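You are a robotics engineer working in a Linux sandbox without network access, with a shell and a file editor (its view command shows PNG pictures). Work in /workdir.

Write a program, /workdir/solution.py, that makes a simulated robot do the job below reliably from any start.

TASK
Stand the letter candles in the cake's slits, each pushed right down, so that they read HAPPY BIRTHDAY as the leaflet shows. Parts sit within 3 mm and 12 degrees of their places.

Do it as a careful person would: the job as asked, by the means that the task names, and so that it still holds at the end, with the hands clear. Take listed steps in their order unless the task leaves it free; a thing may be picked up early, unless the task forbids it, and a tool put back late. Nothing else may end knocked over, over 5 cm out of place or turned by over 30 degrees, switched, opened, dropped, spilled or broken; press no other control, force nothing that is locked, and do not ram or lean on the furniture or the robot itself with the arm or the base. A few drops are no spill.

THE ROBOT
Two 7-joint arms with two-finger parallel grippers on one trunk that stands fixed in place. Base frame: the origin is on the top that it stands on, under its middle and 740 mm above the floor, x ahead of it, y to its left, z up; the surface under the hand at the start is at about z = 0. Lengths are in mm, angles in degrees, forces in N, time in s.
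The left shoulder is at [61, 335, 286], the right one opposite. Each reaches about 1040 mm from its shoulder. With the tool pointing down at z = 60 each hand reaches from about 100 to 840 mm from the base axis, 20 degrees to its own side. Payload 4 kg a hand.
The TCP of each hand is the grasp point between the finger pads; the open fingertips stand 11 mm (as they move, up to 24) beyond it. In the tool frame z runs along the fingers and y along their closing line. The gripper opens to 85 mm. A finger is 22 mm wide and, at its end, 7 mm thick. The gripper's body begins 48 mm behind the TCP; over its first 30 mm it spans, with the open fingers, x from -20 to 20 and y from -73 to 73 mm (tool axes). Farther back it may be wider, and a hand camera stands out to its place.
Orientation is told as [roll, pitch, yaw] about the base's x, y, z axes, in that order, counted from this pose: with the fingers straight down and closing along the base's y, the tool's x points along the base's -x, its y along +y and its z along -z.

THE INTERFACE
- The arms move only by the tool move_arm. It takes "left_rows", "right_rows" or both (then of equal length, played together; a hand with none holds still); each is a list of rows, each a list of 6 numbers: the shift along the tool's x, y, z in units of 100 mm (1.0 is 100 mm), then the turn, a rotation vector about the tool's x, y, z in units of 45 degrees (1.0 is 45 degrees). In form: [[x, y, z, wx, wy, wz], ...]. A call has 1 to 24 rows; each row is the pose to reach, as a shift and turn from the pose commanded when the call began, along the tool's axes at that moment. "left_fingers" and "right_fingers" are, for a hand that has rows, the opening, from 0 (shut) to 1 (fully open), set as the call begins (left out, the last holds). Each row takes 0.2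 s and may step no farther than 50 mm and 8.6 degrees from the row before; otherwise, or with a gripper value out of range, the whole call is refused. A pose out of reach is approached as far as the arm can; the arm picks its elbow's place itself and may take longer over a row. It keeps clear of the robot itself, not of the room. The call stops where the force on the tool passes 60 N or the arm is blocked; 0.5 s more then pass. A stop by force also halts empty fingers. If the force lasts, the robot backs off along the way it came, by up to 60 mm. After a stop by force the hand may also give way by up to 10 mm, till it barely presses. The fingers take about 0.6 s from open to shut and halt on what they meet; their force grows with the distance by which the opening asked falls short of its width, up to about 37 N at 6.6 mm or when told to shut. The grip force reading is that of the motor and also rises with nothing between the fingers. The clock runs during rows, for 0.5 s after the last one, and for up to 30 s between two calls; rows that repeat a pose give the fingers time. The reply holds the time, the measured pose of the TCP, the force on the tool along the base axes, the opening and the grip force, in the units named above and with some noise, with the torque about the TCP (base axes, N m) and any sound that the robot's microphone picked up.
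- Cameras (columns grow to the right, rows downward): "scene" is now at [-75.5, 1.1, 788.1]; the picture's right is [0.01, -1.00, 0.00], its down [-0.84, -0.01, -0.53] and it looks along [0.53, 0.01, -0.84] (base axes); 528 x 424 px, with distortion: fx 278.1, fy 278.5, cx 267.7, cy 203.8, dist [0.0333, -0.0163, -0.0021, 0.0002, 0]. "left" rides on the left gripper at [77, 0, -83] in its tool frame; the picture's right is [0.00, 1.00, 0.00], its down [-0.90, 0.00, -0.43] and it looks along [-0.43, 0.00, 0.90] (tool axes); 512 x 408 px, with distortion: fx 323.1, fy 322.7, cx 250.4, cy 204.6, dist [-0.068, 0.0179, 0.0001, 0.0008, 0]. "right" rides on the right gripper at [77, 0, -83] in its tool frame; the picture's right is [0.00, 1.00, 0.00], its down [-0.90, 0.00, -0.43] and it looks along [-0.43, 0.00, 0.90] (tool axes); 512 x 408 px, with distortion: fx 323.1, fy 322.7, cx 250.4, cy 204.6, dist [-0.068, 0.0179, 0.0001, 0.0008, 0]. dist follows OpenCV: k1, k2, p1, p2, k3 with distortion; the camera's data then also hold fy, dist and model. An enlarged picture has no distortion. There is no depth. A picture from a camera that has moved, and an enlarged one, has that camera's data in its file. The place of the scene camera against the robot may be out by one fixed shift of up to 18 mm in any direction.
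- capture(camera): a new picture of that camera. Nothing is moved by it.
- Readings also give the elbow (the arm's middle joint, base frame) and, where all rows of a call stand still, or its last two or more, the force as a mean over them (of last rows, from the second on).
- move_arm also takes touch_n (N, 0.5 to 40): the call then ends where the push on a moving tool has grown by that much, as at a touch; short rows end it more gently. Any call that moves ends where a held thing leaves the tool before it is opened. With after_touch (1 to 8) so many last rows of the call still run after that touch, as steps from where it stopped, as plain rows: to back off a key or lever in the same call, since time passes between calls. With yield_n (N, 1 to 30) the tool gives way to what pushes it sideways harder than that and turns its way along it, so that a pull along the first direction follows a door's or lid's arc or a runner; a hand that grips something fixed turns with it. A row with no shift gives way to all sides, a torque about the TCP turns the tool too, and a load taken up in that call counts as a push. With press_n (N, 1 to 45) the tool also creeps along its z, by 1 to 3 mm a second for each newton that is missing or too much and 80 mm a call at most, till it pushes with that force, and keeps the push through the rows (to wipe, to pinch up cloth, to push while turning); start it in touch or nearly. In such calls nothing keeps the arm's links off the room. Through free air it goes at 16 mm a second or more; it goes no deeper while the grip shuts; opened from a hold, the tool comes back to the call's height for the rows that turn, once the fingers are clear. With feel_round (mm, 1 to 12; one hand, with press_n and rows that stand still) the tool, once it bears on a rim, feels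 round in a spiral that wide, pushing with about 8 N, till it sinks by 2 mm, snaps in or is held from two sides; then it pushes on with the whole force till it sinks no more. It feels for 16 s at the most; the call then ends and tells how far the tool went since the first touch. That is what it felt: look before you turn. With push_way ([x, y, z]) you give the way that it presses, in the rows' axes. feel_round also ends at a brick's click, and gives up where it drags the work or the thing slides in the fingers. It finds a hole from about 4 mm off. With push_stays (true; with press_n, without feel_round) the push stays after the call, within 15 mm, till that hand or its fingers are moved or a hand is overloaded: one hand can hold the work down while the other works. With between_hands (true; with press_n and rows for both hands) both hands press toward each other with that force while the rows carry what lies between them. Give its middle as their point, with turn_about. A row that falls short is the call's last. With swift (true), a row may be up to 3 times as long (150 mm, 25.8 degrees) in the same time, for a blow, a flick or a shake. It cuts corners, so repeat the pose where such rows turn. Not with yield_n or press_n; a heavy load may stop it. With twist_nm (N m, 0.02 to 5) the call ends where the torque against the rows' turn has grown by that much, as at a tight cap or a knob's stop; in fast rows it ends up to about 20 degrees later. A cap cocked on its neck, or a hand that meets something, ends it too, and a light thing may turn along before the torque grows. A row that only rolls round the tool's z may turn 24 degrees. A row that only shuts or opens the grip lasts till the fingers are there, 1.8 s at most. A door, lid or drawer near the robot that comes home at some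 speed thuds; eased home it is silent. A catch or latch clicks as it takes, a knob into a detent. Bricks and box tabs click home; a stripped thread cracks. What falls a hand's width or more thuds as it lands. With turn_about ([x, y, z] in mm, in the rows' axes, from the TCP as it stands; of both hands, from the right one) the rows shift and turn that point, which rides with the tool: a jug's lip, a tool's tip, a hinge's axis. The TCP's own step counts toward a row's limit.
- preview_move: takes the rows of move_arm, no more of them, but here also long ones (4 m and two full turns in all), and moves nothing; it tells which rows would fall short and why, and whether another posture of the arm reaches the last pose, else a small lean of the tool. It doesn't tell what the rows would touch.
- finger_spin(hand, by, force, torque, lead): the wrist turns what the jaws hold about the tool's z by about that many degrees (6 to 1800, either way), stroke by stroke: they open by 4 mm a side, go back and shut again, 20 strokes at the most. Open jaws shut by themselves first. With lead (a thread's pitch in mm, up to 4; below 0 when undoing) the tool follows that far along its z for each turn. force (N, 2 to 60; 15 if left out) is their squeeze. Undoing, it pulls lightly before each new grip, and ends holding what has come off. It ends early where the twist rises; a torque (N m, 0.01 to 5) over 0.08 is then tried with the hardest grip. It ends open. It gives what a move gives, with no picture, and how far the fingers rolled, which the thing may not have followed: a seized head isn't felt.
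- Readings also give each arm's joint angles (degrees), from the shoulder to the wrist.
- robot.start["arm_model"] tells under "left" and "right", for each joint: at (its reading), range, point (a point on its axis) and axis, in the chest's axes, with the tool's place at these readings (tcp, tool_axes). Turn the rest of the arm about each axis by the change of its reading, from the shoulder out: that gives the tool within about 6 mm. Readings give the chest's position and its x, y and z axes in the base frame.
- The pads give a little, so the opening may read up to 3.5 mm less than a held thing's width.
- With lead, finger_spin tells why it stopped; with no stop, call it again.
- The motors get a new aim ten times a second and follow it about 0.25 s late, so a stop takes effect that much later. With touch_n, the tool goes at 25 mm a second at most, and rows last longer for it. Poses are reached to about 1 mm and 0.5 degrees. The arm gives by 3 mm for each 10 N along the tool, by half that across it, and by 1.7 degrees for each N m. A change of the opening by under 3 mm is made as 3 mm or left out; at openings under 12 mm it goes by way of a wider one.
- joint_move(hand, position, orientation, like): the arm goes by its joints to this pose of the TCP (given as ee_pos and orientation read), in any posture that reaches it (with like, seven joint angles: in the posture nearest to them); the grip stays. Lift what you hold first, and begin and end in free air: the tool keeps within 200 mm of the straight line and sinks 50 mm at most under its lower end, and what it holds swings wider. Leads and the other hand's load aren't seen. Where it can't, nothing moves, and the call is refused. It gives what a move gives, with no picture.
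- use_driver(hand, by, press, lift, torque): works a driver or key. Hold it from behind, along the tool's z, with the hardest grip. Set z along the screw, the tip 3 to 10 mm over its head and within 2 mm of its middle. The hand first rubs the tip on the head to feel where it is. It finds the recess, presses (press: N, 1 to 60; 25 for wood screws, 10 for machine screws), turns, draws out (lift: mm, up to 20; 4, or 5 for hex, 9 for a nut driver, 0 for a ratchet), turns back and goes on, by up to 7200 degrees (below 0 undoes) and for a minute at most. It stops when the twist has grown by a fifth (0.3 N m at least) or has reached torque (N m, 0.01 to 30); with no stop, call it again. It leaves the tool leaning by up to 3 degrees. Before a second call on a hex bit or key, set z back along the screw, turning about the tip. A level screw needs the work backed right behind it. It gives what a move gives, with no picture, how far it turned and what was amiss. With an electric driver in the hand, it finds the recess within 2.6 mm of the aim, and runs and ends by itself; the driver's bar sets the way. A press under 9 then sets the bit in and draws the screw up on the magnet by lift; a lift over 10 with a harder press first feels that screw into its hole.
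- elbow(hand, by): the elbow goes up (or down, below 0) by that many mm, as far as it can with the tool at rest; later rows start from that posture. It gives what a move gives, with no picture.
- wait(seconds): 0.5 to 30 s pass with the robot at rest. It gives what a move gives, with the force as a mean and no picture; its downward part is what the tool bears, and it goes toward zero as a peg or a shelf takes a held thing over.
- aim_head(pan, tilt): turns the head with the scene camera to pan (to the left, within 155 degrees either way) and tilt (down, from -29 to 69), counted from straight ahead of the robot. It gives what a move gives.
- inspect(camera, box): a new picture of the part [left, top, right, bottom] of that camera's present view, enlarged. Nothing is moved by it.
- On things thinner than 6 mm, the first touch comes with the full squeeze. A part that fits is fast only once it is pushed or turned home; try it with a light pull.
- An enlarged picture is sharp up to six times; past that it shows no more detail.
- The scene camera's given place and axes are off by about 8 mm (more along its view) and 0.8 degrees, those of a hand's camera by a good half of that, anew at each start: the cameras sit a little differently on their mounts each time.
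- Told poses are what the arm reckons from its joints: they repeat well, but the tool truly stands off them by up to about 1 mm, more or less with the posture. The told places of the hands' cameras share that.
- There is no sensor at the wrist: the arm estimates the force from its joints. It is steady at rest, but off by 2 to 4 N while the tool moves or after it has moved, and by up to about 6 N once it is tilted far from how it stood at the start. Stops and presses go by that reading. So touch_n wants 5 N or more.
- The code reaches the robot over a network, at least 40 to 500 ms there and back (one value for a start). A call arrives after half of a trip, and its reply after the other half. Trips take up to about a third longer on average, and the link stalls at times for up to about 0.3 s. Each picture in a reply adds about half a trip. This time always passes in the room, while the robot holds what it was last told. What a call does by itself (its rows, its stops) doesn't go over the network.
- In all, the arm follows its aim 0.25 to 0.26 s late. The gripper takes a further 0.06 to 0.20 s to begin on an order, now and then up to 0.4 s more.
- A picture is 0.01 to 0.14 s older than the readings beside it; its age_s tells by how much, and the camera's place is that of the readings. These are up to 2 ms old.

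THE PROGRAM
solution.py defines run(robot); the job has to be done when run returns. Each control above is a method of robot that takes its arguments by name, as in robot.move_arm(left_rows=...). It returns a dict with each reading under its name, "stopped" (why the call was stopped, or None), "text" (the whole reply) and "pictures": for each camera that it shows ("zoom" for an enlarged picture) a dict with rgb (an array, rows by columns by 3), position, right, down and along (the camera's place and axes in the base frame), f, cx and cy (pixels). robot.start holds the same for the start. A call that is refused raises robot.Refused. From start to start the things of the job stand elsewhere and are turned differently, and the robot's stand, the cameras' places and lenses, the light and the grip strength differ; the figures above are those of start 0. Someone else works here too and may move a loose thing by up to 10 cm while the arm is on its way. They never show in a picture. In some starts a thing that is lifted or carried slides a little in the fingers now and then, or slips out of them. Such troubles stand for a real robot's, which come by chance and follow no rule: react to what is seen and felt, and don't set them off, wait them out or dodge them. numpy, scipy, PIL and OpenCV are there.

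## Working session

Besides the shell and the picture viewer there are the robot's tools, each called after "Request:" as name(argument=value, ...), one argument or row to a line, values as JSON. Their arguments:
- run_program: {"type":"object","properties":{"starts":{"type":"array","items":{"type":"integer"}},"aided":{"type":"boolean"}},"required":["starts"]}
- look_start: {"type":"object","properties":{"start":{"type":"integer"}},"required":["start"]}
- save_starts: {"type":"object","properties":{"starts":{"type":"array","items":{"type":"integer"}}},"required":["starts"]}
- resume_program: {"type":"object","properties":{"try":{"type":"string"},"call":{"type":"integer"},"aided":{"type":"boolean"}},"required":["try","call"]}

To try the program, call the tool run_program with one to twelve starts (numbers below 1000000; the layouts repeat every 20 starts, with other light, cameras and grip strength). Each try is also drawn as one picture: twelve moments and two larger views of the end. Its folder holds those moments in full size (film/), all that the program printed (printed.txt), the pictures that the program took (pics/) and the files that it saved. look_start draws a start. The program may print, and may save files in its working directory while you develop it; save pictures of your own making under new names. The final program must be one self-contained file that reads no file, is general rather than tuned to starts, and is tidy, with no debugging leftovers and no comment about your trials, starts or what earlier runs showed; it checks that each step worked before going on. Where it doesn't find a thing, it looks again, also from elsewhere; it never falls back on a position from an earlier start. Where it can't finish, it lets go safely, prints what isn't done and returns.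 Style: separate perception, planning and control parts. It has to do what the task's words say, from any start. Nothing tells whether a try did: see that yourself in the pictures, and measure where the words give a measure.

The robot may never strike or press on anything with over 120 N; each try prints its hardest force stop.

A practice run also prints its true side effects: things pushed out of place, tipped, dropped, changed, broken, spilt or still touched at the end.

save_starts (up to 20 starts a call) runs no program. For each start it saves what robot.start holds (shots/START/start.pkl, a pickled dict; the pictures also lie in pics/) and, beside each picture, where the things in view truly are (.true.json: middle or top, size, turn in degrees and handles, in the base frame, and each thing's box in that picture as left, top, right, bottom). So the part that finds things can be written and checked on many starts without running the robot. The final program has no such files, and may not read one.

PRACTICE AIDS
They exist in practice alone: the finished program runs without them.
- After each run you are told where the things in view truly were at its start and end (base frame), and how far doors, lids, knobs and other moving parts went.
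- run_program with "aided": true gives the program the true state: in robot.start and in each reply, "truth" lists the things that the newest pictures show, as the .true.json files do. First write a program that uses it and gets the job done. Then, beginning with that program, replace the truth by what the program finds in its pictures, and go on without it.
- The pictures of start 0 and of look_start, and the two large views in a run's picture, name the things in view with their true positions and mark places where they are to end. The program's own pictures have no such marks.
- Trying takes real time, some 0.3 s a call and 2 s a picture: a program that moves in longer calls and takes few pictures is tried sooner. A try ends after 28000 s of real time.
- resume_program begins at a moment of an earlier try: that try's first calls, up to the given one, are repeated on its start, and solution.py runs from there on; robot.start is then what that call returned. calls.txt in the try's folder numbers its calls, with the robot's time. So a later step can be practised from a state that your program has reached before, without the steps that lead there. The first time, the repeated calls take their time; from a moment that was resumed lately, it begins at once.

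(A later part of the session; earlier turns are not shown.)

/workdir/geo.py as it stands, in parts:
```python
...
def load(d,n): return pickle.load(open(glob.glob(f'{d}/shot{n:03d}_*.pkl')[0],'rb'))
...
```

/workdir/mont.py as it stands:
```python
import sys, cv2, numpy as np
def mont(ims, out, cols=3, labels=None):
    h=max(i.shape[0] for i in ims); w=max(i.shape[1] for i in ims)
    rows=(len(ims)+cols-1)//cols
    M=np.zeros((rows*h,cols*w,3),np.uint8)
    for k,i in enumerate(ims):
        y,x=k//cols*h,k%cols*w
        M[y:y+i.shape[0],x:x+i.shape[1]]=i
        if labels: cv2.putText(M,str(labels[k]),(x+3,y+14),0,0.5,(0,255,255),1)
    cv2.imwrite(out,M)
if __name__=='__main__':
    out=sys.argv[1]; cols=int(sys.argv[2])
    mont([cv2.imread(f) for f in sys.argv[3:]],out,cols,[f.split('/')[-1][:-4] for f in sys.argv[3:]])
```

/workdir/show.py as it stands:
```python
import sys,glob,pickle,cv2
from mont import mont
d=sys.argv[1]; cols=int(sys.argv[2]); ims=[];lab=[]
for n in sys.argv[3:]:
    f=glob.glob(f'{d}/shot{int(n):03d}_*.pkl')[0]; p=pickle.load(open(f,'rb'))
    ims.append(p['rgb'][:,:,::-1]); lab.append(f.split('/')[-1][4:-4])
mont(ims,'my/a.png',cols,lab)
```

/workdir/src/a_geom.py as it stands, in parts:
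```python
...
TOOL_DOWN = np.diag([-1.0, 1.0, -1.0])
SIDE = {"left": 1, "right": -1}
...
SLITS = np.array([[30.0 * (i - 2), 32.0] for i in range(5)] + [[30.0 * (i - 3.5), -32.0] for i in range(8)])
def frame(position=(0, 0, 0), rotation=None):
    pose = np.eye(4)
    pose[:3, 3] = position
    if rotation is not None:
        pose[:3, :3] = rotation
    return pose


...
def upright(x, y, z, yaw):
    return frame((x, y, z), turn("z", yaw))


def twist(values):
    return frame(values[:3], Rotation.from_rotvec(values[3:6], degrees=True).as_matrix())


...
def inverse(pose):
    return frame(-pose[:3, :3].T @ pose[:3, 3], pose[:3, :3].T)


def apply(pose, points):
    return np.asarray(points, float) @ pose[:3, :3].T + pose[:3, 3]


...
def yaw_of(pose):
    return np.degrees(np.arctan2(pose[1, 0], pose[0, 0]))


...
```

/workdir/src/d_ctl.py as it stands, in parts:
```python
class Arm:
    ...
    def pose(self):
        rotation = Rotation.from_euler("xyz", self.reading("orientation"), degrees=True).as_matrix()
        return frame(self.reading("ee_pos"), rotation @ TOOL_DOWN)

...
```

```bash
cd /workdir; python3 show.py runs/007_start1 3 90 91 93 96 97 99 102 105
```

```text
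(no output)
```

View /workdir/my/a.png

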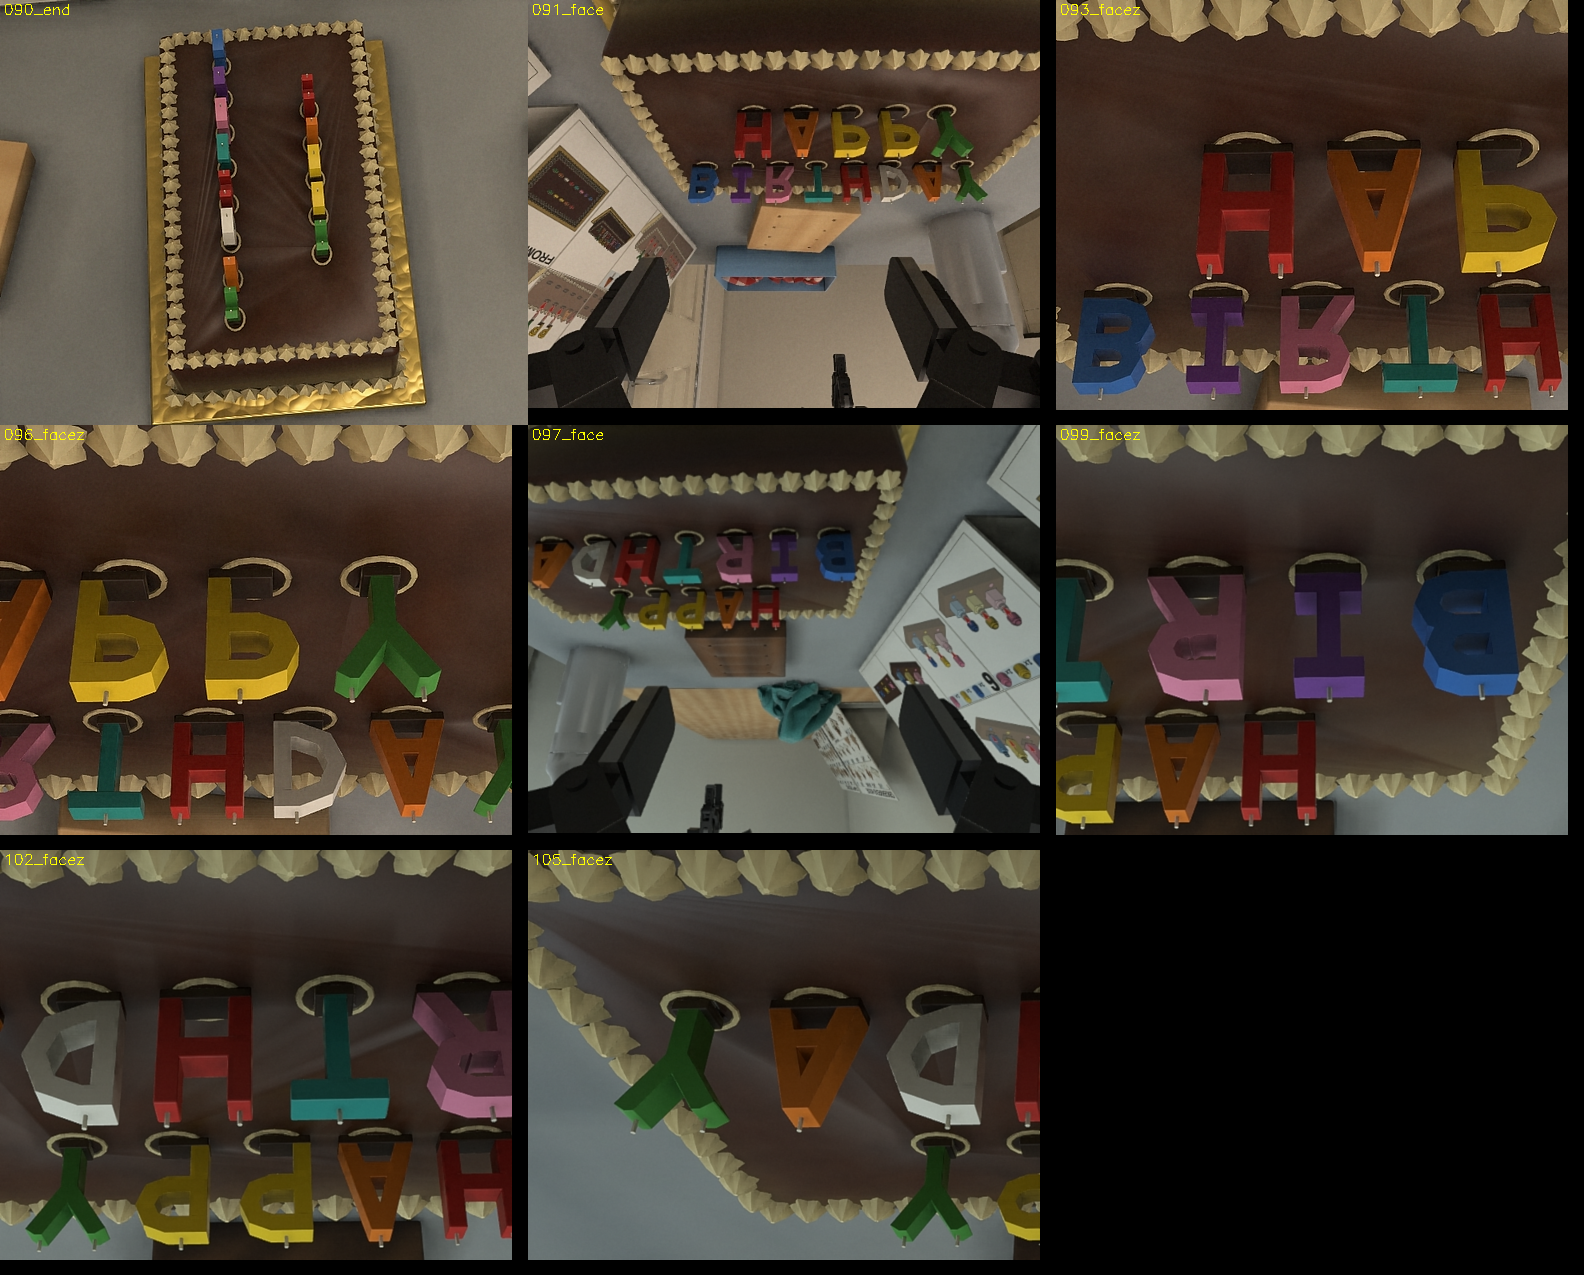

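```bash
cd /workdir/src; cat > b1_view.py <<'EOF'


class View:
    def __init__(self, picture, mount=np.eye(4), gain=np.ones(3)):
        u, _, v = np.linalg.svd(np.c_[picture["right"], picture["down"], picture["along"]])
        self.told = frame(picture["position"], u @ v)
        self.pose = self.told @ mount
        self.rgb = np.asarray(picture["rgb"], np.float32) * np.float32(gain)
        self.focal = np.array([picture["f"], picture.get("fy", picture["f"])])
        self.centre = np.array([picture["cx"], picture["cy"]])
        self.dist = np.array(picture.get("dist", np.zeros(5)), float)
        self.size = np.array(self.rgb.shape[1::-1])

    def project(self, points):
        local = (np.asarray(points, float) - self.pose[:3, 3]) @ self.pose[:3, :3]
        depth = np.maximum(local[..., 2], 1.0)
        x, y = local[..., 0] / depth, local[..., 1] / depth
        k1, k2, p1, p2, _ = self.dist
        r = np.minimum(x * x + y * y, 2.5)
        g = 1 + r * (k1 + k2 * r)
        bent = np.stack([x * g + 2 * p1 * x * y + p2 * (r + 2 * x * x), y * g + p1 * (r + 2 * y * y) + 2 * p2 * x * y], -1)
        return bent * self.focal + self.centre

    def sees(self, points, margin=2):
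        pixels = self.project(points)
        return np.all((pixels >= margin) & (pixels <= self.size - 1 - margin), -1)

    def sample(self, image, points):
        return cv2.remap(image, self.project(points).astype(np.float32), None, cv2.INTER_LINEAR)


def plane_grid(plane, width, height, step):
    x, y = np.meshgrid(np.arange(-width / 2, width / 2 + 1e-6, step), np.arange(-height / 2, height / 2 + 1e-6, step))
    return apply(plane, np.stack([x, y, 0 * x], -1))


RING = np.array([8.35, 6.4])


def ring_points(view, cake, reach=3.0):
    angles = np.linspace(0, 2 * np.pi, 24, endpoint=False)
    unit = np.c_[np.cos(angles), np.sin(angles)]
    normal = unit / RING / np.linalg.norm(unit / RING, axis=1)[:, None]
    step, flank = 0.25, 7
    offsets = np.arange(-reach - step * flank, reach + step * flank + 1e-6, step)
    flat = SLITS[:, None, None] + (unit * RING)[None, :, None] + normal[None, :, None] * offsets[:, None]
    points = apply(cake, np.pad(flat.reshape(-1, len(offsets), 2), ((0, 0), (0, 0), (0, 1))))
    colour = cv2.GaussianBlur(view.sample(view.rgb, points), (5, 1), 1.0)
    green = colour[..., 1]
    ridge = green[:, flank:-flank] - np.maximum(green[:, :-2 * flank], green[:, 2 * flank:])
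    rows, peak = np.arange(len(green)), ridge.argmax(1) + flank
    r, g, b = colour[rows, peak].T + 1
    good = (ridge.max(1) > 0.3 * g) & (ridge.max(1) > 12) & (r > 0.95 * g) & (r < 1.5 * g) & (b > 0.45 * g) & (b < g)
    good &= view.sees(points[:, 0]) & view.sees(points[:, -1])
    near = peak[:, None] + np.arange(-flank, flank + 1)
    weight = np.clip(green[rows[:, None], near] - (g - 1 - 0.6 * ridge.max(1))[:, None], 0, None) + 1e-6
    found = np.einsum("ij,ijk->ik", weight / weight.sum(1)[:, None], points[rows[:, None], near])
    return apply(inverse(view.pose), found[good]), rows[good] // len(angles)


def ring_errors(camera, cake, rays, slits):
    local = inverse(cake) @ camera
    rays = rays @ local[:3, :3].T
    flat = (local[:3, 3] - rays * (local[2, 3] / rays[:, 2:]))[:, :2] - SLITS[slits]
    radius = np.linalg.norm(flat / RING, axis=1)
    return (radius - 1) * radius / np.linalg.norm(flat / RING ** 2, axis=1)


def refine_cake(view, cake):
    for reach in (3.0, 2.0, 1.0):
        rays, slits = ring_points(view, cake, reach)
        if len(rays) < 20:
            return cake, 0
        fit = least_squares(lambda p: ring_errors(view.pose, cake @ upright(p[0], p[1], 0, p[2]), rays, slits),
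                            np.zeros(3), loss="cauchy", f_scale=0.3 * reach)
        cake = cake @ upright(fit.x[0], fit.x[1], 0, fit.x[2])
    return cake, int(np.sum(np.abs(fit.fun) < 0.5))
EOF
cd ..; cat > lib.py <<'EOF'
import glob,pickle,sys
src=''.join(open(f).read() for f in ['/workdir/src/a_geom.py']+sorted(glob.glob('/workdir/src/b*.py'))+['/workdir/src/c_plan.py'])
exec(compile(src,'src','exec'))
from mont import mont
np.set_printoptions(precision=2,suppress=True,linewidth=170)
def shots(d,pat='*'): 
    out=[]
    for f in sorted(glob.glob(f'{d}/shot*_{pat}.pkl')):
        p=pickle.load(open(f,'rb')); p['n']=int(f.split('shot')[-1][:3]); out.append(p)
    return out
def tool(p,h=None):
    h=h or p['cam']; return frame(p['read'][h+'_ee_pos'],Rotation.from_euler('xyz',p['read'][h+'_orientation'],degrees=True).as_matrix()@TOOL_DOWN)
COL = dict(red='H', orange='A', yellow='P', green='Y', blue='B', purple='I', pink='R', teal='T', white='D')
def tcake(p,z=62.5):
    t=[t for t in p['truth'] if t['name']=='birthday cake']
    return upright(*t[0]['centre'][:2],z,t[0]['yaw']) if t else None
def bgr(a): return np.clip(a,0,255).astype(np.uint8)[:,:,::-1].copy()
EOF
cat > t1.py <<'EOF'
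from lib import *
def calib(P,cake,freez=False):
    x=np.zeros(10); obs=[]
    for p in P:
        v=View(p); best=max((refine_cake(v,cake@upright(a,b,dz,0)) for a in (-8,-4,0,4,8) for b in (-8,-4,0,4,8) for dz in (-5,0,5)),key=lambda r:r[1])
        obs.append((v,*ring_points(v,best[0],2)))
    for it in range(3):
        f=lambda x: np.r_[np.concatenate([ring_errors(v.told@twist(x),cake@upright(x[6],x[7],x[9]*freez,x[8]),r,s) for v,r,s in obs]),x[:3]/50,x[9]/50]
        r=least_squares(f,x,loss='cauchy',f_scale=0.3 if it else 2); x=r.x; c=cake@upright(x[6],x[7],x[9]*freez,x[8])
        obs=[(v,*ring_points(v,c,1.5)) for v in (View(p,twist(x)) for p in P)]
    print(x,c[:3,3],yaw_of(c),np.median(np.abs(r.fun)),[len(o[1]) for o in obs])
    return twist(x),c
if __name__=='__main__':
    P=shots('runs/005_start0','cal'); calib(P,tcake(P[0]),True); calib(P,tcake(P[0]))
    M={}
    for h in SIDE:
        P=[p for p in shots('runs/007_start1','cal') if p['cam']==h]; M[h],c=calib(P,tcake(P[0]))
    pickle.dump(M,open('my/M1.pkl','wb'))
    for p in shots('runs/007_start1','[DEF]?')+shots('runs/007_start1','face*'):
        v=View(p,M[p['cam']]); c0=tcake(p)
        if c0 is None: continue
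        c,n=refine_cake(v,c0); rays,sl=ring_points(v,c,2)
        r=least_squares(lambda x: ring_errors(v.pose,c@upright(*x),rays,sl),np.zeros(4),loss='cauchy',f_scale=.3)
        c2=c@upright(*r.x)
        print(p['n'],p['tag'],p['cam'],n,c[:2,3],round(yaw_of(c),2),'free z',c2[:3,3])
EOF
python3 t1.py
```

```text
[-2.58  2.3   8.21 -0.04 -0.7   0.24  0.7  -0.2   0.17 -0.01] [406.86 -11.71  62.49] -84.83471909017818 0.09224654047106409 [312, 253, 271, 312, 312, 286, 305, 312, 275, 275]
[-2.59  2.3   8.2  -0.04 -0.7   0.24  0.7  -0.2   0.17  0.  ] [406.86 -11.71  62.5 ] -84.83419997723051 0.091720544832653 [312, 253, 271, 312, 312, 286, 305, 312, 275, 275]
[-20.12   3.9    1.58   0.1    7.83 -17.1    0.39   0.    19.51   0.  ] [313.61  19.99  62.5 ] -159.49430059119166 0.04705732959896408 [302, 295, 282]
[-12.71   3.07  -4.01   0.37   5.77 -12.45  -0.11  -0.11  13.93   0.  ] [314.11  20.11  62.5 ] -165.06761292158387 0.045566679854436715 [288, 283, 281]
15 DA right 28 [313.59  17.49] -177.27 free z [312.24  17.12  68.13]
16 EA right 22 [313.84  17.48] -177.66 free z [312.36  17.1   66.72]
17 FA right 29 [312.92  17.46] -177.12 free z [313.04  17.46  62.35]
21 DH left 0 [314.  20.] -179.0 free z [315.53  19.21  58.97]
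22 EH left 0 [314.  20.] -179.0 free z [317.14  18.93  62.17]
23 FH left 0 [314.  20.] -179.0 free z [315.35  18.7   63.42]
27 DY left 0 [314.  20.] -179.0 free z [321.57  21.86  56.67]
28 EY left 0 [314.  20.] -179.0 free z [326.06  63.54  54.65]
29 FY left 0 [314.  20.] -179.0 free z [310.19  18.41  66.92]
33 DP left 27 [317.    13.33] 175.72 free z [317.59  13.76  60.81]
34 EP left 23 [313.66  16.26] -179.28 free z [313.62  16.18  62.6 ]
35 FP left 21 [312.86  17.1 ] -177.17 free z [313.28  17.42  60.63]
39 DP left 27 [317.32  14.43] 176.18 free z [317.63  14.11  62.96]
40 EP left 15 [312.88  18.47] -178.71 free z [312.82  18.27  62.87]
41 FP left 17 [312.16  18.88] -178.08 free z [312.04  18.78  62.81]
45 DR left 22 [310.09  18.27] 175.47 free z [310.47  17.97  60.87]
46 ER left 21 [309.66  18.69] 175.15 free z [310.13  18.39  61.18]
47 FR left 24 [309.34  18.88] 174.87 free z [309.17  18.86  62.86]
51 DI left 0 [314.  20.] -179.0 free z [303.89  25.11  93.66]
52 EI left 0 [313.11  24.44] 176.65 free z [310.39  24.62  57.17]
53 FI left 0 [314.  20.] -179.0 free z [310.66  23.75  56.72]
57 DB left 26 [315.05  19.68] -177.33 free z [314.6   19.43  61.57]
58 EB left 23 [313.52  22.91] 178.62 free z [311.44  22.03  59.44]
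59 FB left 0 [314.  20.] -179.0 free z [315.44  28.05  66.77]
63 DH left 17 [309.83  18.93] 175.9 free z [309.24  18.49  58.27]
64 EH left 17 [309.82  15.96] 175.73 free z [309.65  15.92  57.89]
65 FH left 19 [309.57  15.75] 175.81 free z [309.44  15.67  57.95]
69 DT left 18 [308.88  18.13] 174.86 free z [309.56  18.24  59.4 ]
70 ET left 15 [309.27  16.84] 175.82 free z [309.62  17.01  58.47]
71 FT left 19 [308.32  16.33] 174.9 free z [309.04  16.51  59.55]
75 DD left 15 [312.46  18.14] 179.95 free z [313.41  18.37  57.04]
76 ED left 14 [314.33  19.85] -177.71 free z [314.14  16.45  54.75]
77 FD left 15 [313.85  20.24] -177.78 free z [314.01  19.98  60.72]
81 DY left 0 [314.  20.] -179.0 free z [256.84  23.7  268.54]
82 EY left 0 [314.  20.] -179.0 free z [314.29  20.69  62.55]
83 FY left 0 [314.  20.] -179.0 free z [314.37  20.87  62.56]
87 DA right 0 [314.  20.] -179.0 free z [313.8   21.88  66.67]
88 EA right 0 [314.  20.] -179.0 free z [315.47  19.94  64.66]
89 FA right 0 [314.51  22.74] -177.15 free z [314.79  22.99  65.69]
91 face right 0 [314.  20.] -179.0 free z [315.1   24.61  60.23]
92 face right 0 [314.  20.] -179.0 free z [315.02  23.89  60.62]
93 facez right 0 [314.  20.] -179.0 free z [314.29   3.    72.  ]
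94 face right 0 [314.  20.] -179.0 free z [320.22  10.34  69.14]
95 face right 0 [314.  20.] -179.0 free z [320.19  12.25  67.46]
96 facez right 0 [314.  20.] -179.0 free z [313.91  18.13  63.63]
97 face left 0 [314.  20.] -179.0 free z [310.09  19.17  63.08]
98 face left 0 [314.  20.] -179.0 free z [310.13  19.17  63.08]
99 facez left 0 [314.  20.] -179.0 free z [310.23  23.78  64.27]
100 face left 0 [314.  20.] -179.0 free z [313.29  18.6   62.14]
101 face left 0 [314.  20.] -179.0 free z [313.3   18.59  62.14]
102 facez left 0 [314.  20.] -179.0 free z [310.87  19.31  62.01]
103 face left 0 [314.  20.] -179.0 free z [313.12  18.7   62.75]
104 face left 0 [314.  20.] -179.0 free z [313.08  18.7   62.77]
105 facez left 0 [314.  20.] -179.0 free z [314.17  19.93  62.5 ]
```

```bash
cd /workdir; ls; ls src runs my; cat src/a_geom.py src/b1_view.py
```

```text
base.py
cal1.py
e1.py
e2.py
geo.py
kin.py
lib.py
mont.py
my
pics
plantest.py
runs
shots
show.py
solution.py
src
start0
t1.py
my:
M1.pkl
a.png
b.png
cal0.pkl
hands0.png
scenes0.png
scenes1.png
scenes2.png
scenes3.png

runs:
002_start1
003_start0
004_start0
005_start0
006_start0
006_start15
007_start1

src:
a_geom.py
b1_view.py
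c_plan.py
d_ctl.py
dbg.py
e_aid.py
import itertools
from dataclasses import dataclass

import cv2
import numpy as np
from scipy.optimize import least_squares, minimize
from scipy.spatial.transform import Rotation

UP = np.array([0.0, 0.0, 1.0])
TOOL_DOWN = np.diag([-1.0, 1.0, -1.0])
SIDE = {"left": 1, "right": -1}
OTHER = {"left": "right", "right": "left"}
CAKE_TOP = 62.0
BLOCK_TOP = 28.0
SPIKE = 20.0
WORDS = "HAPPYBIRTHDAY"
SLITS = np.array([[30.0 * (i - 2), 32.0] for i in range(5)] + [[30.0 * (i - 3.5), -32.0] for i in range(8)])


def frame(position=(0, 0, 0), rotation=None):
    pose = np.eye(4)
    pose[:3, 3] = position
    if rotation is not None:
        pose[:3, :3] = rotation
    return pose


def turn(axis, degrees):
    c, s = np.cos(np.radians(degrees)), np.sin(np.radians(degrees))
    i, j = {"x": (1, 2), "y": (2, 0), "z": (0, 1)}[axis]
    rotation = np.eye(3)
    rotation[i, i] = rotation[j, j] = c
    rotation[i, j], rotation[j, i] = -s, s
    return rotation


def upright(x, y, z, yaw):
    return frame((x, y, z), turn("z", yaw))


def twist(values):
    return frame(values[:3], Rotation.from_rotvec(values[3:6], degrees=True).as_matrix())


def untwist(pose):
    return np.r_[pose[:3, 3], Rotation.from_matrix(pose[:3, :3]).as_rotvec(degrees=True)]


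def inverse(pose):
    return frame(-pose[:3, :3].T @ pose[:3, 3], pose[:3, :3].T)


def apply(pose, points):
    return np.asarray(points, float) @ pose[:3, :3].T + pose[:3, 3]


def raised(pose, by):
    return frame(pose[:3, 3] + by * UP, pose[:3, :3])


def gap(a, b):
    step = untwist(inverse(a) @ b)
    return np.linalg.norm(step[:3]), np.linalg.norm(step[3:])


def yaw_of(pose):
    return np.degrees(np.arctan2(pose[1, 0], pose[0, 0]))


def wrap(degrees):
    return (degrees + 180) % 360 - 180


class View:
    def __init__(self, picture, mount=np.eye(4), gain=np.ones(3)):
        u, _, v = np.linalg.svd(np.c_[picture["right"], picture["down"], picture["along"]])
        self.told = frame(picture["position"], u @ v)
        self.pose = self.told @ mount
        self.rgb = np.asarray(picture["rgb"], np.float32) * np.float32(gain)
        self.focal = np.array([picture["f"], picture.get("fy", picture["f"])])
        self.centre = np.array([picture["cx"], picture["cy"]])
        self.dist = np.array(picture.get("dist", np.zeros(5)), float)
        self.size = np.array(self.rgb.shape[1::-1])

    def project(self, points):
        local = (np.asarray(points, float) - self.pose[:3, 3]) @ self.pose[:3, :3]
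        depth = np.maximum(local[..., 2], 1.0)
        x, y = local[..., 0] / depth, local[..., 1] / depth
        k1, k2, p1, p2, _ = self.dist
        r = np.minimum(x * x + y * y, 2.5)
        g = 1 + r * (k1 + k2 * r)
        bent = np.stack([x * g + 2 * p1 * x * y + p2 * (r + 2 * x * x), y * g + p1 * (r + 2 * y * y) + 2 * p2 * x * y], -1)
        return bent * self.focal + self.centre

    def sees(self, points, margin=2):
        pixels = self.project(points)
        return np.all((pixels >= margin) & (pixels <= self.size - 1 - margin), -1)

    def sample(self, image, points):
        return cv2.remap(image, self.project(points).astype(np.float32), None, cv2.INTER_LINEAR)


def plane_grid(plane, width, height, step):
    x, y = np.meshgrid(np.arange(-width / 2, width / 2 + 1e-6, step), np.arange(-height / 2, height / 2 + 1e-6, step))
    return apply(plane, np.stack([x, y, 0 * x], -1))


RING = np.array([8.35, 6.4])


def ring_points(view, cake, reach=3.0):
    angles = np.linspace(0, 2 * np.pi, 24, endpoint=False)
    unit = np.c_[np.cos(angles), np.sin(angles)]
    normal = unit / RING / np.linalg.norm(unit / RING, axis=1)[:, None]
    step, flank = 0.25, 7
    offsets = np.arange(-reach - step * flank, reach + step * flank + 1e-6, step)
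    flat = SLITS[:, None, None] + (unit * RING)[None, :, None] + normal[None, :, None] * offsets[:, None]
    points = apply(cake, np.pad(flat.reshape(-1, len(offsets), 2), ((0, 0), (0, 0), (0, 1))))
    colour = cv2.GaussianBlur(view.sample(view.rgb, points), (5, 1), 1.0)
    green = colour[..., 1]
    ridge = green[:, flank:-flank] - np.maximum(green[:, :-2 * flank], green[:, 2 * flank:])
    rows, peak = np.arange(len(green)), ridge.argmax(1) + flank
    r, g, b = colour[rows, peak].T + 1
    good = (ridge.max(1) > 0.3 * g) & (ridge.max(1) > 12) & (r > 0.95 * g) & (r < 1.5 * g) & (b > 0.45 * g) & (b < g)
    good &= view.sees(points[:, 0]) & view.sees(points[:, -1])
    near = peak[:, None] + np.arange(-flank, flank + 1)
    weight = np.clip(green[rows[:, None], near] - (g - 1 - 0.6 * ridge.max(1))[:, None], 0, None) + 1e-6
    found = np.einsum("ij,ijk->ik", weight / weight.sum(1)[:, None], points[rows[:, None], near])
    return apply(inverse(view.pose), found[good]), rows[good] // len(angles)


def ring_errors(camera, cake, rays, slits):
    local = inverse(cake) @ camera
    rays = rays @ local[:3, :3].T
    flat = (local[:3, 3] - rays * (local[2, 3] / rays[:, 2:]))[:, :2] - SLITS[slits]
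    radius = np.linalg.norm(flat / RING, axis=1)
    return (radius - 1) * radius / np.linalg.norm(flat / RING ** 2, axis=1)


def refine_cake(view, cake):
    for reach in (3.0, 2.0, 1.0):
        rays, slits = ring_points(view, cake, reach)
        if len(rays) < 20:
            return cake, 0
        fit = least_squares(lambda p: ring_errors(view.pose, cake @ upright(p[0], p[1], 0, p[2]), rays, slits),
                            np.zeros(3), loss="cauchy", f_scale=0.3 * reach)
        cake = cake @ upright(fit.x[0], fit.x[1], 0, fit.x[2])
    return cake, int(np.sum(np.abs(fit.fun) < 0.5))
```

```bash
cd /workdir; cat src/c_plan.py src/d_ctl.py src/dbg.py src/e_aid.py
```

```text
UPPER_ARM, FOREARM, WRIST_TO_TCP = 420.8, 314.4, 309.5
TRAVEL_Z = 180.0


def shoulder(hand):
    return np.array([60.0, 330.0 * SIDE[hand], 286.0])


def joint_signs(hand):
    s = SIDE[hand]
    return np.array([-s, 1, s, 1, s, 1, s])


def wrist(tool):
    return tool[:3, 3] - WRIST_TO_TCP * tool[:3, 2]


def zyz_angles(rotation, nearest_zero):
    a = np.degrees(np.arctan2(rotation[1, 2], rotation[0, 2]))
    b = np.degrees(np.arccos(np.clip(rotation[2, 2], -1, 1)))
    c = np.degrees(np.arctan2(rotation[2, 1], -rotation[2, 0]))
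    return min([a, b, c], [wrap(a + 180), -b, wrap(c + 180)], key=lambda angles: abs(angles[nearest_zero]))


def joint_angles(hand, tool, swivel=0):
    line = wrist(tool) - shoulder(hand)
    reach = np.clip(np.linalg.norm(line), 150, UPPER_ARM + FOREARM - 0.01)
    bend = np.degrees(np.arccos((reach ** 2 - UPPER_ARM ** 2 - FOREARM ** 2) / (2 * UPPER_ARM * FOREARM)))
    lift = np.degrees(np.arccos((reach ** 2 + UPPER_ARM ** 2 - FOREARM ** 2) / (2 * UPPER_ARM * reach)))
    upper = (turn("z", np.degrees(np.arctan2(line[1], line[0])))
             @ turn("y", np.degrees(np.arctan2(np.hypot(*line[:2]), line[2])))
             @ turn("z", -swivel * SIDE[hand]) @ turn("y", -lift))
    rest = (upper @ turn("y", bend)).T @ tool[:3, :3] @ turn("z", 180)
    return np.array([*zyz_angles(upper, 2), bend, *zyz_angles(rest, 0)]) * joint_signs(hand)


def tool_pose(hand, joints):
    pose = frame(shoulder(hand))
    lengths = (0, 0, UPPER_ARM, 0, FOREARM, 0, WRIST_TO_TCP)
    for axis, angle, length in zip("zyzyzyz", joints * joint_signs(hand), lengths):
        pose = pose @ frame(rotation=turn(axis, angle)) @ frame((0, 0, length))
    return pose @ frame(rotation=turn("z", 180))


def strain(hand, poses, swivel):
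    total, joints = 0.0, [joint_angles(hand, pose, swivel) for pose in poses]
    for pose, q in zip(poses, joints):
        clearance = min(np.linalg.norm(p - shoulder(OTHER[hand])) for p in (wrist(pose), apply(pose, (0, 0, -200))))
        spare = np.array([(145 - q[3]) / 12, (q[3] - 15) / 30, (117 - abs(q[5])) / 20, (175 - abs(q[6])) / 30,
                          (clearance - 130) / 100])
        total += 10 * np.sum(np.clip(1 - spare, 0, None) ** 2) + 100 * np.sum(spare < 0.2)
    return total + 100 * (np.ptp([q[4] + q[6] for q in joints]) > 150) + (swivel / 20) ** 2


def best_swivel(hand, pose):
    poses = [pose, raised(pose, max(0.0, TRAVEL_Z - pose[2, 3]))]
    plain = strain(hand, poses, 0)
    if plain < 1:
        return plain, 0
    return min((strain(hand, poses, swivel), swivel) for swivel in (0, 20, -20, 40))


def face_grip(side, lean):
    rotation = np.diag([side, -side, -1.0]) @ turn("y", -lean)
    pad_end = np.array([0, 0, 8.0 + 8 * abs(np.sin(np.radians(lean)))])
    centre = pad_end - 11 * rotation[:, 2]
    centre[0] = 0
    return frame(centre - 13 * rotation[:, 2], rotation)


def choose_grip(pairs, active):
    options = []
    for (k, (candle, seat)), hand, side, lean in itertools.product(enumerate(pairs), SIDE, (1, -1), range(-35, 16, 5)):
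        grip = face_grip(side, lean)
        cost = sum(best_swivel(hand, pose @ grip)[0] for pose in (candle, seat))
        cost += (lean / 15) ** 2 + 0.5 * (side < 0) + 3 * (hand != active)
        cost += np.linalg.norm(wrist(candle @ grip) - shoulder(hand)) / 150
        options.append((cost, k, hand, side, lean))
    return min(options)


def route(hand, start, goal, front, depth=0):
    ends = [tool_pose(hand, q) for q in (start, goal)]
    poses = [tool_pose(hand, start + t * (goal - start)) for t in np.linspace(0.1, 0.9, 9)]
    points = np.array([pose[:3, 3] for pose in poses])
    low = min(TRAVEL_Z, *(pose[2, 3] for pose in ends))
    far = max(front, *(pose[0, 3] for pose in ends))
    chord = np.linspace(ends[0][:3, 3], ends[1][:3, 3], 11)[1:-1]
    sound = points[:, 2].min() > low - 12 and points[:, 0].max() < far + 12
    if depth == 2 or (sound and np.linalg.norm(points - chord, axis=1).max() < 170):
        return [goal]
    middle = (start + goal) / 2
    via = tool_pose(hand, middle)
    via[0, 3] = min(via[0, 3], far - 20)
    via[2, 3] = max(via[2, 3], low + 10)
    while joint_angles(hand, via)[3] > 138:
        via = raised(via, 10)
    q = joint_angles(hand, via)
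    q[6] = np.clip(middle[6] + wrap(q[6] - middle[6]), -170, 170)
    return route(hand, start, q, front, depth + 1) + route(hand, q, goal, front, depth + 1)


def park_pose(hand):
    return frame((225, 625 * SIDE[hand], 230), turn("z", 180 * SIDE[hand]) @ TOOL_DOWN)


class Arm:
    def __init__(self, body, hand):
        self.body, self.hand = body, hand
        self.aim = self.pose

    def reading(self, name):
        return self.body.state[f"{self.hand}_{name}"]

    @property
    def pose(self):
        rotation = Rotation.from_euler("xyz", self.reading("orientation"), degrees=True).as_matrix()
        return frame(self.reading("ee_pos"), rotation @ TOOL_DOWN)

    def follow(self, waypoints, opening=None, step=48.0, **options):
        poses, last = [], self.aim
        for waypoint in waypoints:
            move = untwist(inverse(last) @ waypoint)
            count = int(max(np.linalg.norm(move[:3]) / step, np.linalg.norm(move[3:]) / 8.4)) + 1
            poses += [last @ twist(move * k / count) for k in range(1, count + 1)]
            last = waypoint
        if opening is not None:
            options[f"{self.hand}_fingers"] = opening / 85
        for first in range(0, len(poses), 24):
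            part = poses[first:first + 24]
            rows = [(untwist(inverse(self.aim) @ pose) / [100, 100, 100, 45, 45, 45]).tolist() for pose in part]
            stopped = self.body.call("move_arm", **{f"{self.hand}_rows": rows}, **options)["stopped"]
            shift, angle = gap(self.pose, part[-1])
            if stopped or shift > 3 or angle > 2:
                self.aim = self.pose
                return False
            self.aim = part[-1] @ twist(0.3 * untwist(inverse(part[-1]) @ self.pose))
        return True

    def swing(self, pose, joints):
        angles = Rotation.from_matrix(pose[:3, :3] @ TOOL_DOWN).as_euler("xyz", degrees=True)
        try:
            reply = self.body.call("joint_move", hand=self.hand, position=pose[:3, 3].tolist(),
                                   orientation=angles.tolist(), like=joints.tolist())
        except self.body.robot.Refused as e:
            print("refused", e, pose[:3, 3], joints)
            return False
        arrived = not reply["stopped"] and gap(self.pose, pose)[0] < 3
        self.aim = pose if arrived else self.pose
        return arrived

    def travel(self, goal):
        if self.aim[2, 3] < TRAVEL_Z - 3:
            self.follow([raised(self.aim, TRAVEL_Z - self.aim[2, 3])])
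        above = raised(goal, max(0.0, TRAVEL_Z - goal[2, 3]))
        last = joint_angles(self.hand, above, best_swivel(self.hand, goal)[1])
        stops = route(self.hand, np.array(self.reading("joint angles")), last, 370)
        return all(self.swing(tool_pose(self.hand, q), q) for q in stops)


class Body:
    def __init__(self, robot):
        self.robot, self.state = robot, robot.start
        self.arms = {hand: Arm(self, hand) for hand in SIDE}

    def call(self, name, **arguments):
        reply = getattr(self.robot, name)(**arguments)
        if "left_ee_pos" in reply:
            self.state = reply
        return reply

import pickle, time
COL = dict(red="H", orange="A", yellow="P", green="Y", blue="B", purple="I", pink="R", teal="T", white="D")
class Dbg(Body):
    n = 0; calls = 0; truth = None; held = None
    def call(self, name, **a):
        r = super().call(name, **a); self.calls += 1
        if r.get("truth"): self.truth = r["truth"]
        if "left_ee_pos" in r:
            h = a.get("hand") or ("left" if "left_rows" in a else "right")
            s = f"{self.calls} {name} {h} t={r['time']} {r[h+'_ee_pos']} {r[h+'_orientation']} J{np.round(r[h+'_joint angles']).astype(int).tolist()} F{r[h+'_contact_force']} g={r[h+'_finger_gap']},{r[h+'_finger_force']} {r['stopped'] or ''}"
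            extra = [l for l in r['text'].split('\n') if not l.startswith(('left', 'right', 'chest', 'head', 'time'))]
            if self.held is not None and self.truth:
                T = self.arms[h].pose
                c = [t for t in self.truth if t['name'].startswith(self.held)]
                if c:
                    t = min(c, key=lambda t: np.linalg.norm(t['centre'] - T[:3, 3]))
                    s += f" | inhand {np.round(apply(inverse(T), t['centre']), 1)} yaw {t['yaw']} tilt {t['tilt']} c {t['centre']}"
            print(s, *extra)
        return r
    def shot(self, cam, tag, box=None):
        rep = self.call("capture", camera=cam) if box is None else self.call("inspect", camera=cam, box=box)
        p = dict(list(rep['pictures'].values())[0]); p.update(tag=tag, cam=cam, box=box, truth=rep.get('truth'))
        p['read'] = {k: v for k, v in self.state.items() if k not in ('pictures', 'text', 'truth')}
        self.n += 1
        pickle.dump(p, open(f'shot{self.n:03d}_{tag}.pkl', 'wb'))
        return p

STEPS = [(0, 1), (2, 3, 4), (5, 6, 7), (8, 9, 10), (11, 12)]
def run(robot):
    b = Dbg(robot)
    def cake():
        t = [t for t in b.truth if t['name'] == 'birthday cake'][0]
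        return upright(*t['centre'][:2], CAKE_TOP + 2, t['yaw'])
    def candles(letter):
        return [(t['name'], upright(*t['centre'][:2], t['centre'][2] - 6, t['yaw'])) for t in b.all if 'letter' in t['name'] and COL[t['name'].split()[0]] == letter and t['centre'][2] == 34 and t['tilt'] < 8]
    def shot(*a):
        p = b.shot(*a)
        for t in p['truth'] or []:
            if 'letter' in t['name']:
                b.all = [u for u in b.all if not (u['name'] == t['name'] and np.linalg.norm(np.subtract(u['centre'], t['centre'])) < 15)] + [t]
            if t['name'] == 'birthday cake': b.cake = cake()
    b.all = []
    for h in SIDE:
        arm = b.arms[h]
        arm.follow([frame((min(arm.aim[0, 3], 370), arm.aim[1, 3], max(arm.aim[2, 3], 310)), arm.aim[:3, :3])], 26)
        arm.travel(park_pose(h))
    shot("scene", "scene")
    p = b.shot("scene", "scene")
    def box(c, w, h):
        X = np.array([[c[0] + i * w, c[1] + j * h, 40] for i in (-1, 1) for j in (-1, 1)]) - p['position']
        u = p['f'] * (X @ p['right']) / (X @ p['along']) + p['cx']; v = p['f'] * (X @ p['down']) / (X @ p['along']) + p['cy']
        return [int(u.min()), int(v.min()), int(u.max()), int(v.max())]
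    for y in (340, -40, -420): shot("scene", "zoom", box((330, y), 200, 210))
    for h in SIDE:
        for yaw, z, off in ((90, 230, (0, 0)), (180, 180, (0, 0)), (270, 200, (0, 0))):
            T = frame((*b.cake[:2, 3], z), turn("z", (yaw - 50) * SIDE[h]) @ TOOL_DOWN) @ frame((-20, 0, 0))
            b.arms[h].travel(T); shot(h, "cal")
        b.arms[h].travel(park_pose(h))
    active = None; n = 0
    for step in STEPS:
      todo = list(step)
      while todo:
        pairs = [(k, name, c) for k in todo for name, c in candles(WORDS[k])]
        if not pairs: print("no candle"); break
        cost, i, hand, side, lean = choose_grip([(c, b.cake @ frame((*SLITS[k], 0))) for k, _, c in pairs], active)
        k, name, c = pairs[i]; todo.remove(k); letter = WORDS[k]
        print("== plan", k, letter, round(cost, 1), hand, side, lean, c[:3, 3], b.cake[:3, 3], yaw_of(b.cake))
        if active not in (None, hand): b.arms[active].travel(park_pose(active))
        active = hand; arm = b.arms[hand]; grip = face_grip(side, lean)
        if not arm.travel(c @ grip): print("NOT REACHED"); continue
        shot(hand, "A" + letter)
        arm.follow([raised(c @ grip, 38)], 26)
        shot(hand, "B" + letter)
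        now = [upright(*t['centre'][:2], 28, t['yaw']) for t in b.truth if t['name'] == name and t['centre'][2] == 34]
        if not now: print("GONE"); continue
        c2 = min(now, key=lambda u: gap(u, c)[0])
        if gap(c, c2)[0] > 2: print("MOVED", c2[:3, 3]); arm.follow([raised(c2 @ grip, 38)])
        b.all = [u for u in b.all if not (u['name'] == name and np.linalg.norm(u['centre'][:2] - c2[:2, 3]) < 15)]
        c = c2
        arm.follow([c @ grip], touch_n=8)
        b.held = name
        arm.follow([arm.aim], 0)
        held = inverse(c) @ arm.pose; held[1, 3] = 0
        held = frame(held[:3, 3], grip[:3, :3])
        arm.follow([raised(arm.aim, 12), raised(arm.aim, 24), raised(arm.aim, TRAVEL_Z - arm.aim[2, 3])])
        shot(hand, "C" + letter, [176, 200, 326, 320])
        seat = b.cake @ frame((*SLITS[k], 0))
        arm.travel(seat @ held)
        if arm.reading("finger_gap") < 4: print("LOST"); shot(hand, "lost"); shot("scene", "lost"); b.held = None; arm.follow([raised(arm.aim, 10)], 26); continue
        shot(hand, "D" + letter)
        seat = b.cake @ frame((*SLITS[k], 0))
        arm.follow([raised(seat @ held, 35)])
        shot(hand, "E" + letter)
        seat = b.cake @ frame((*SLITS[k], 0))
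        arm.follow([raised(seat @ held, 23), raised(seat @ held, -1)], step=5, touch_n=7)
        if n == 0 and PUSH:
            for dz in range(2, 10, 1): arm.follow([raised(seat @ held, -dz)] * 3)
            arm.follow([raised(seat @ held, -1)])
        n += 1
        arm.follow([arm.aim], 22)
        arm.follow([raised(arm.aim, 38)])
        shot(hand, "F" + letter)
        b.held = None
        print("   seat", np.round(seat[:3, 3], 1), round(yaw_of(seat)))
    b.arms[active].travel(park_pose(active))
    shot("scene", "end", box(b.cake[:2, 3], 170, 170))
    if PUSH:
      for h, row, xs in (("right", 1, (-45, 30)), ("left", -1, (-75, 0, 75))):
        arm = b.arms[h]
        for x in xs:
            R = turn("z", 90 if h == "right" else -90) @ turn("y", -40) @ TOOL_DOWN
            target = apply(b.cake, (x, 32 * row, 15))
            cam = frame((72, 0, -76), np.array([[0, -0.9026, -0.4304], [1, 0, 0], [0, -0.4304, 0.9026]]))
            T = frame((0, 0, 0), R); look = (T @ cam)
            d = np.array([0, np.sin(np.radians(52)) * (1 if h == "right" else -1), -np.cos(np.radians(52))])
            T[:3, 3] = target - 190 * d - look[:3, 3]
            print("view", T[:3, 3])
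            if arm.travel(T): arm.follow([T], 85)
            shot(h, "face")
            q = b.shot(h, "face"); X = target - q['position']
            u = q['f'] * (X @ q['right']) / (X @ q['along']) + q['cx']; v = q['f'] * (X @ q['down']) / (X @ q['along']) + q['cy']
            shot(h, "facez", [int(u - 95), int(v - 60), int(u + 95), int(v + 60)])
        arm.travel(park_pose(h))
PUSH = True
```

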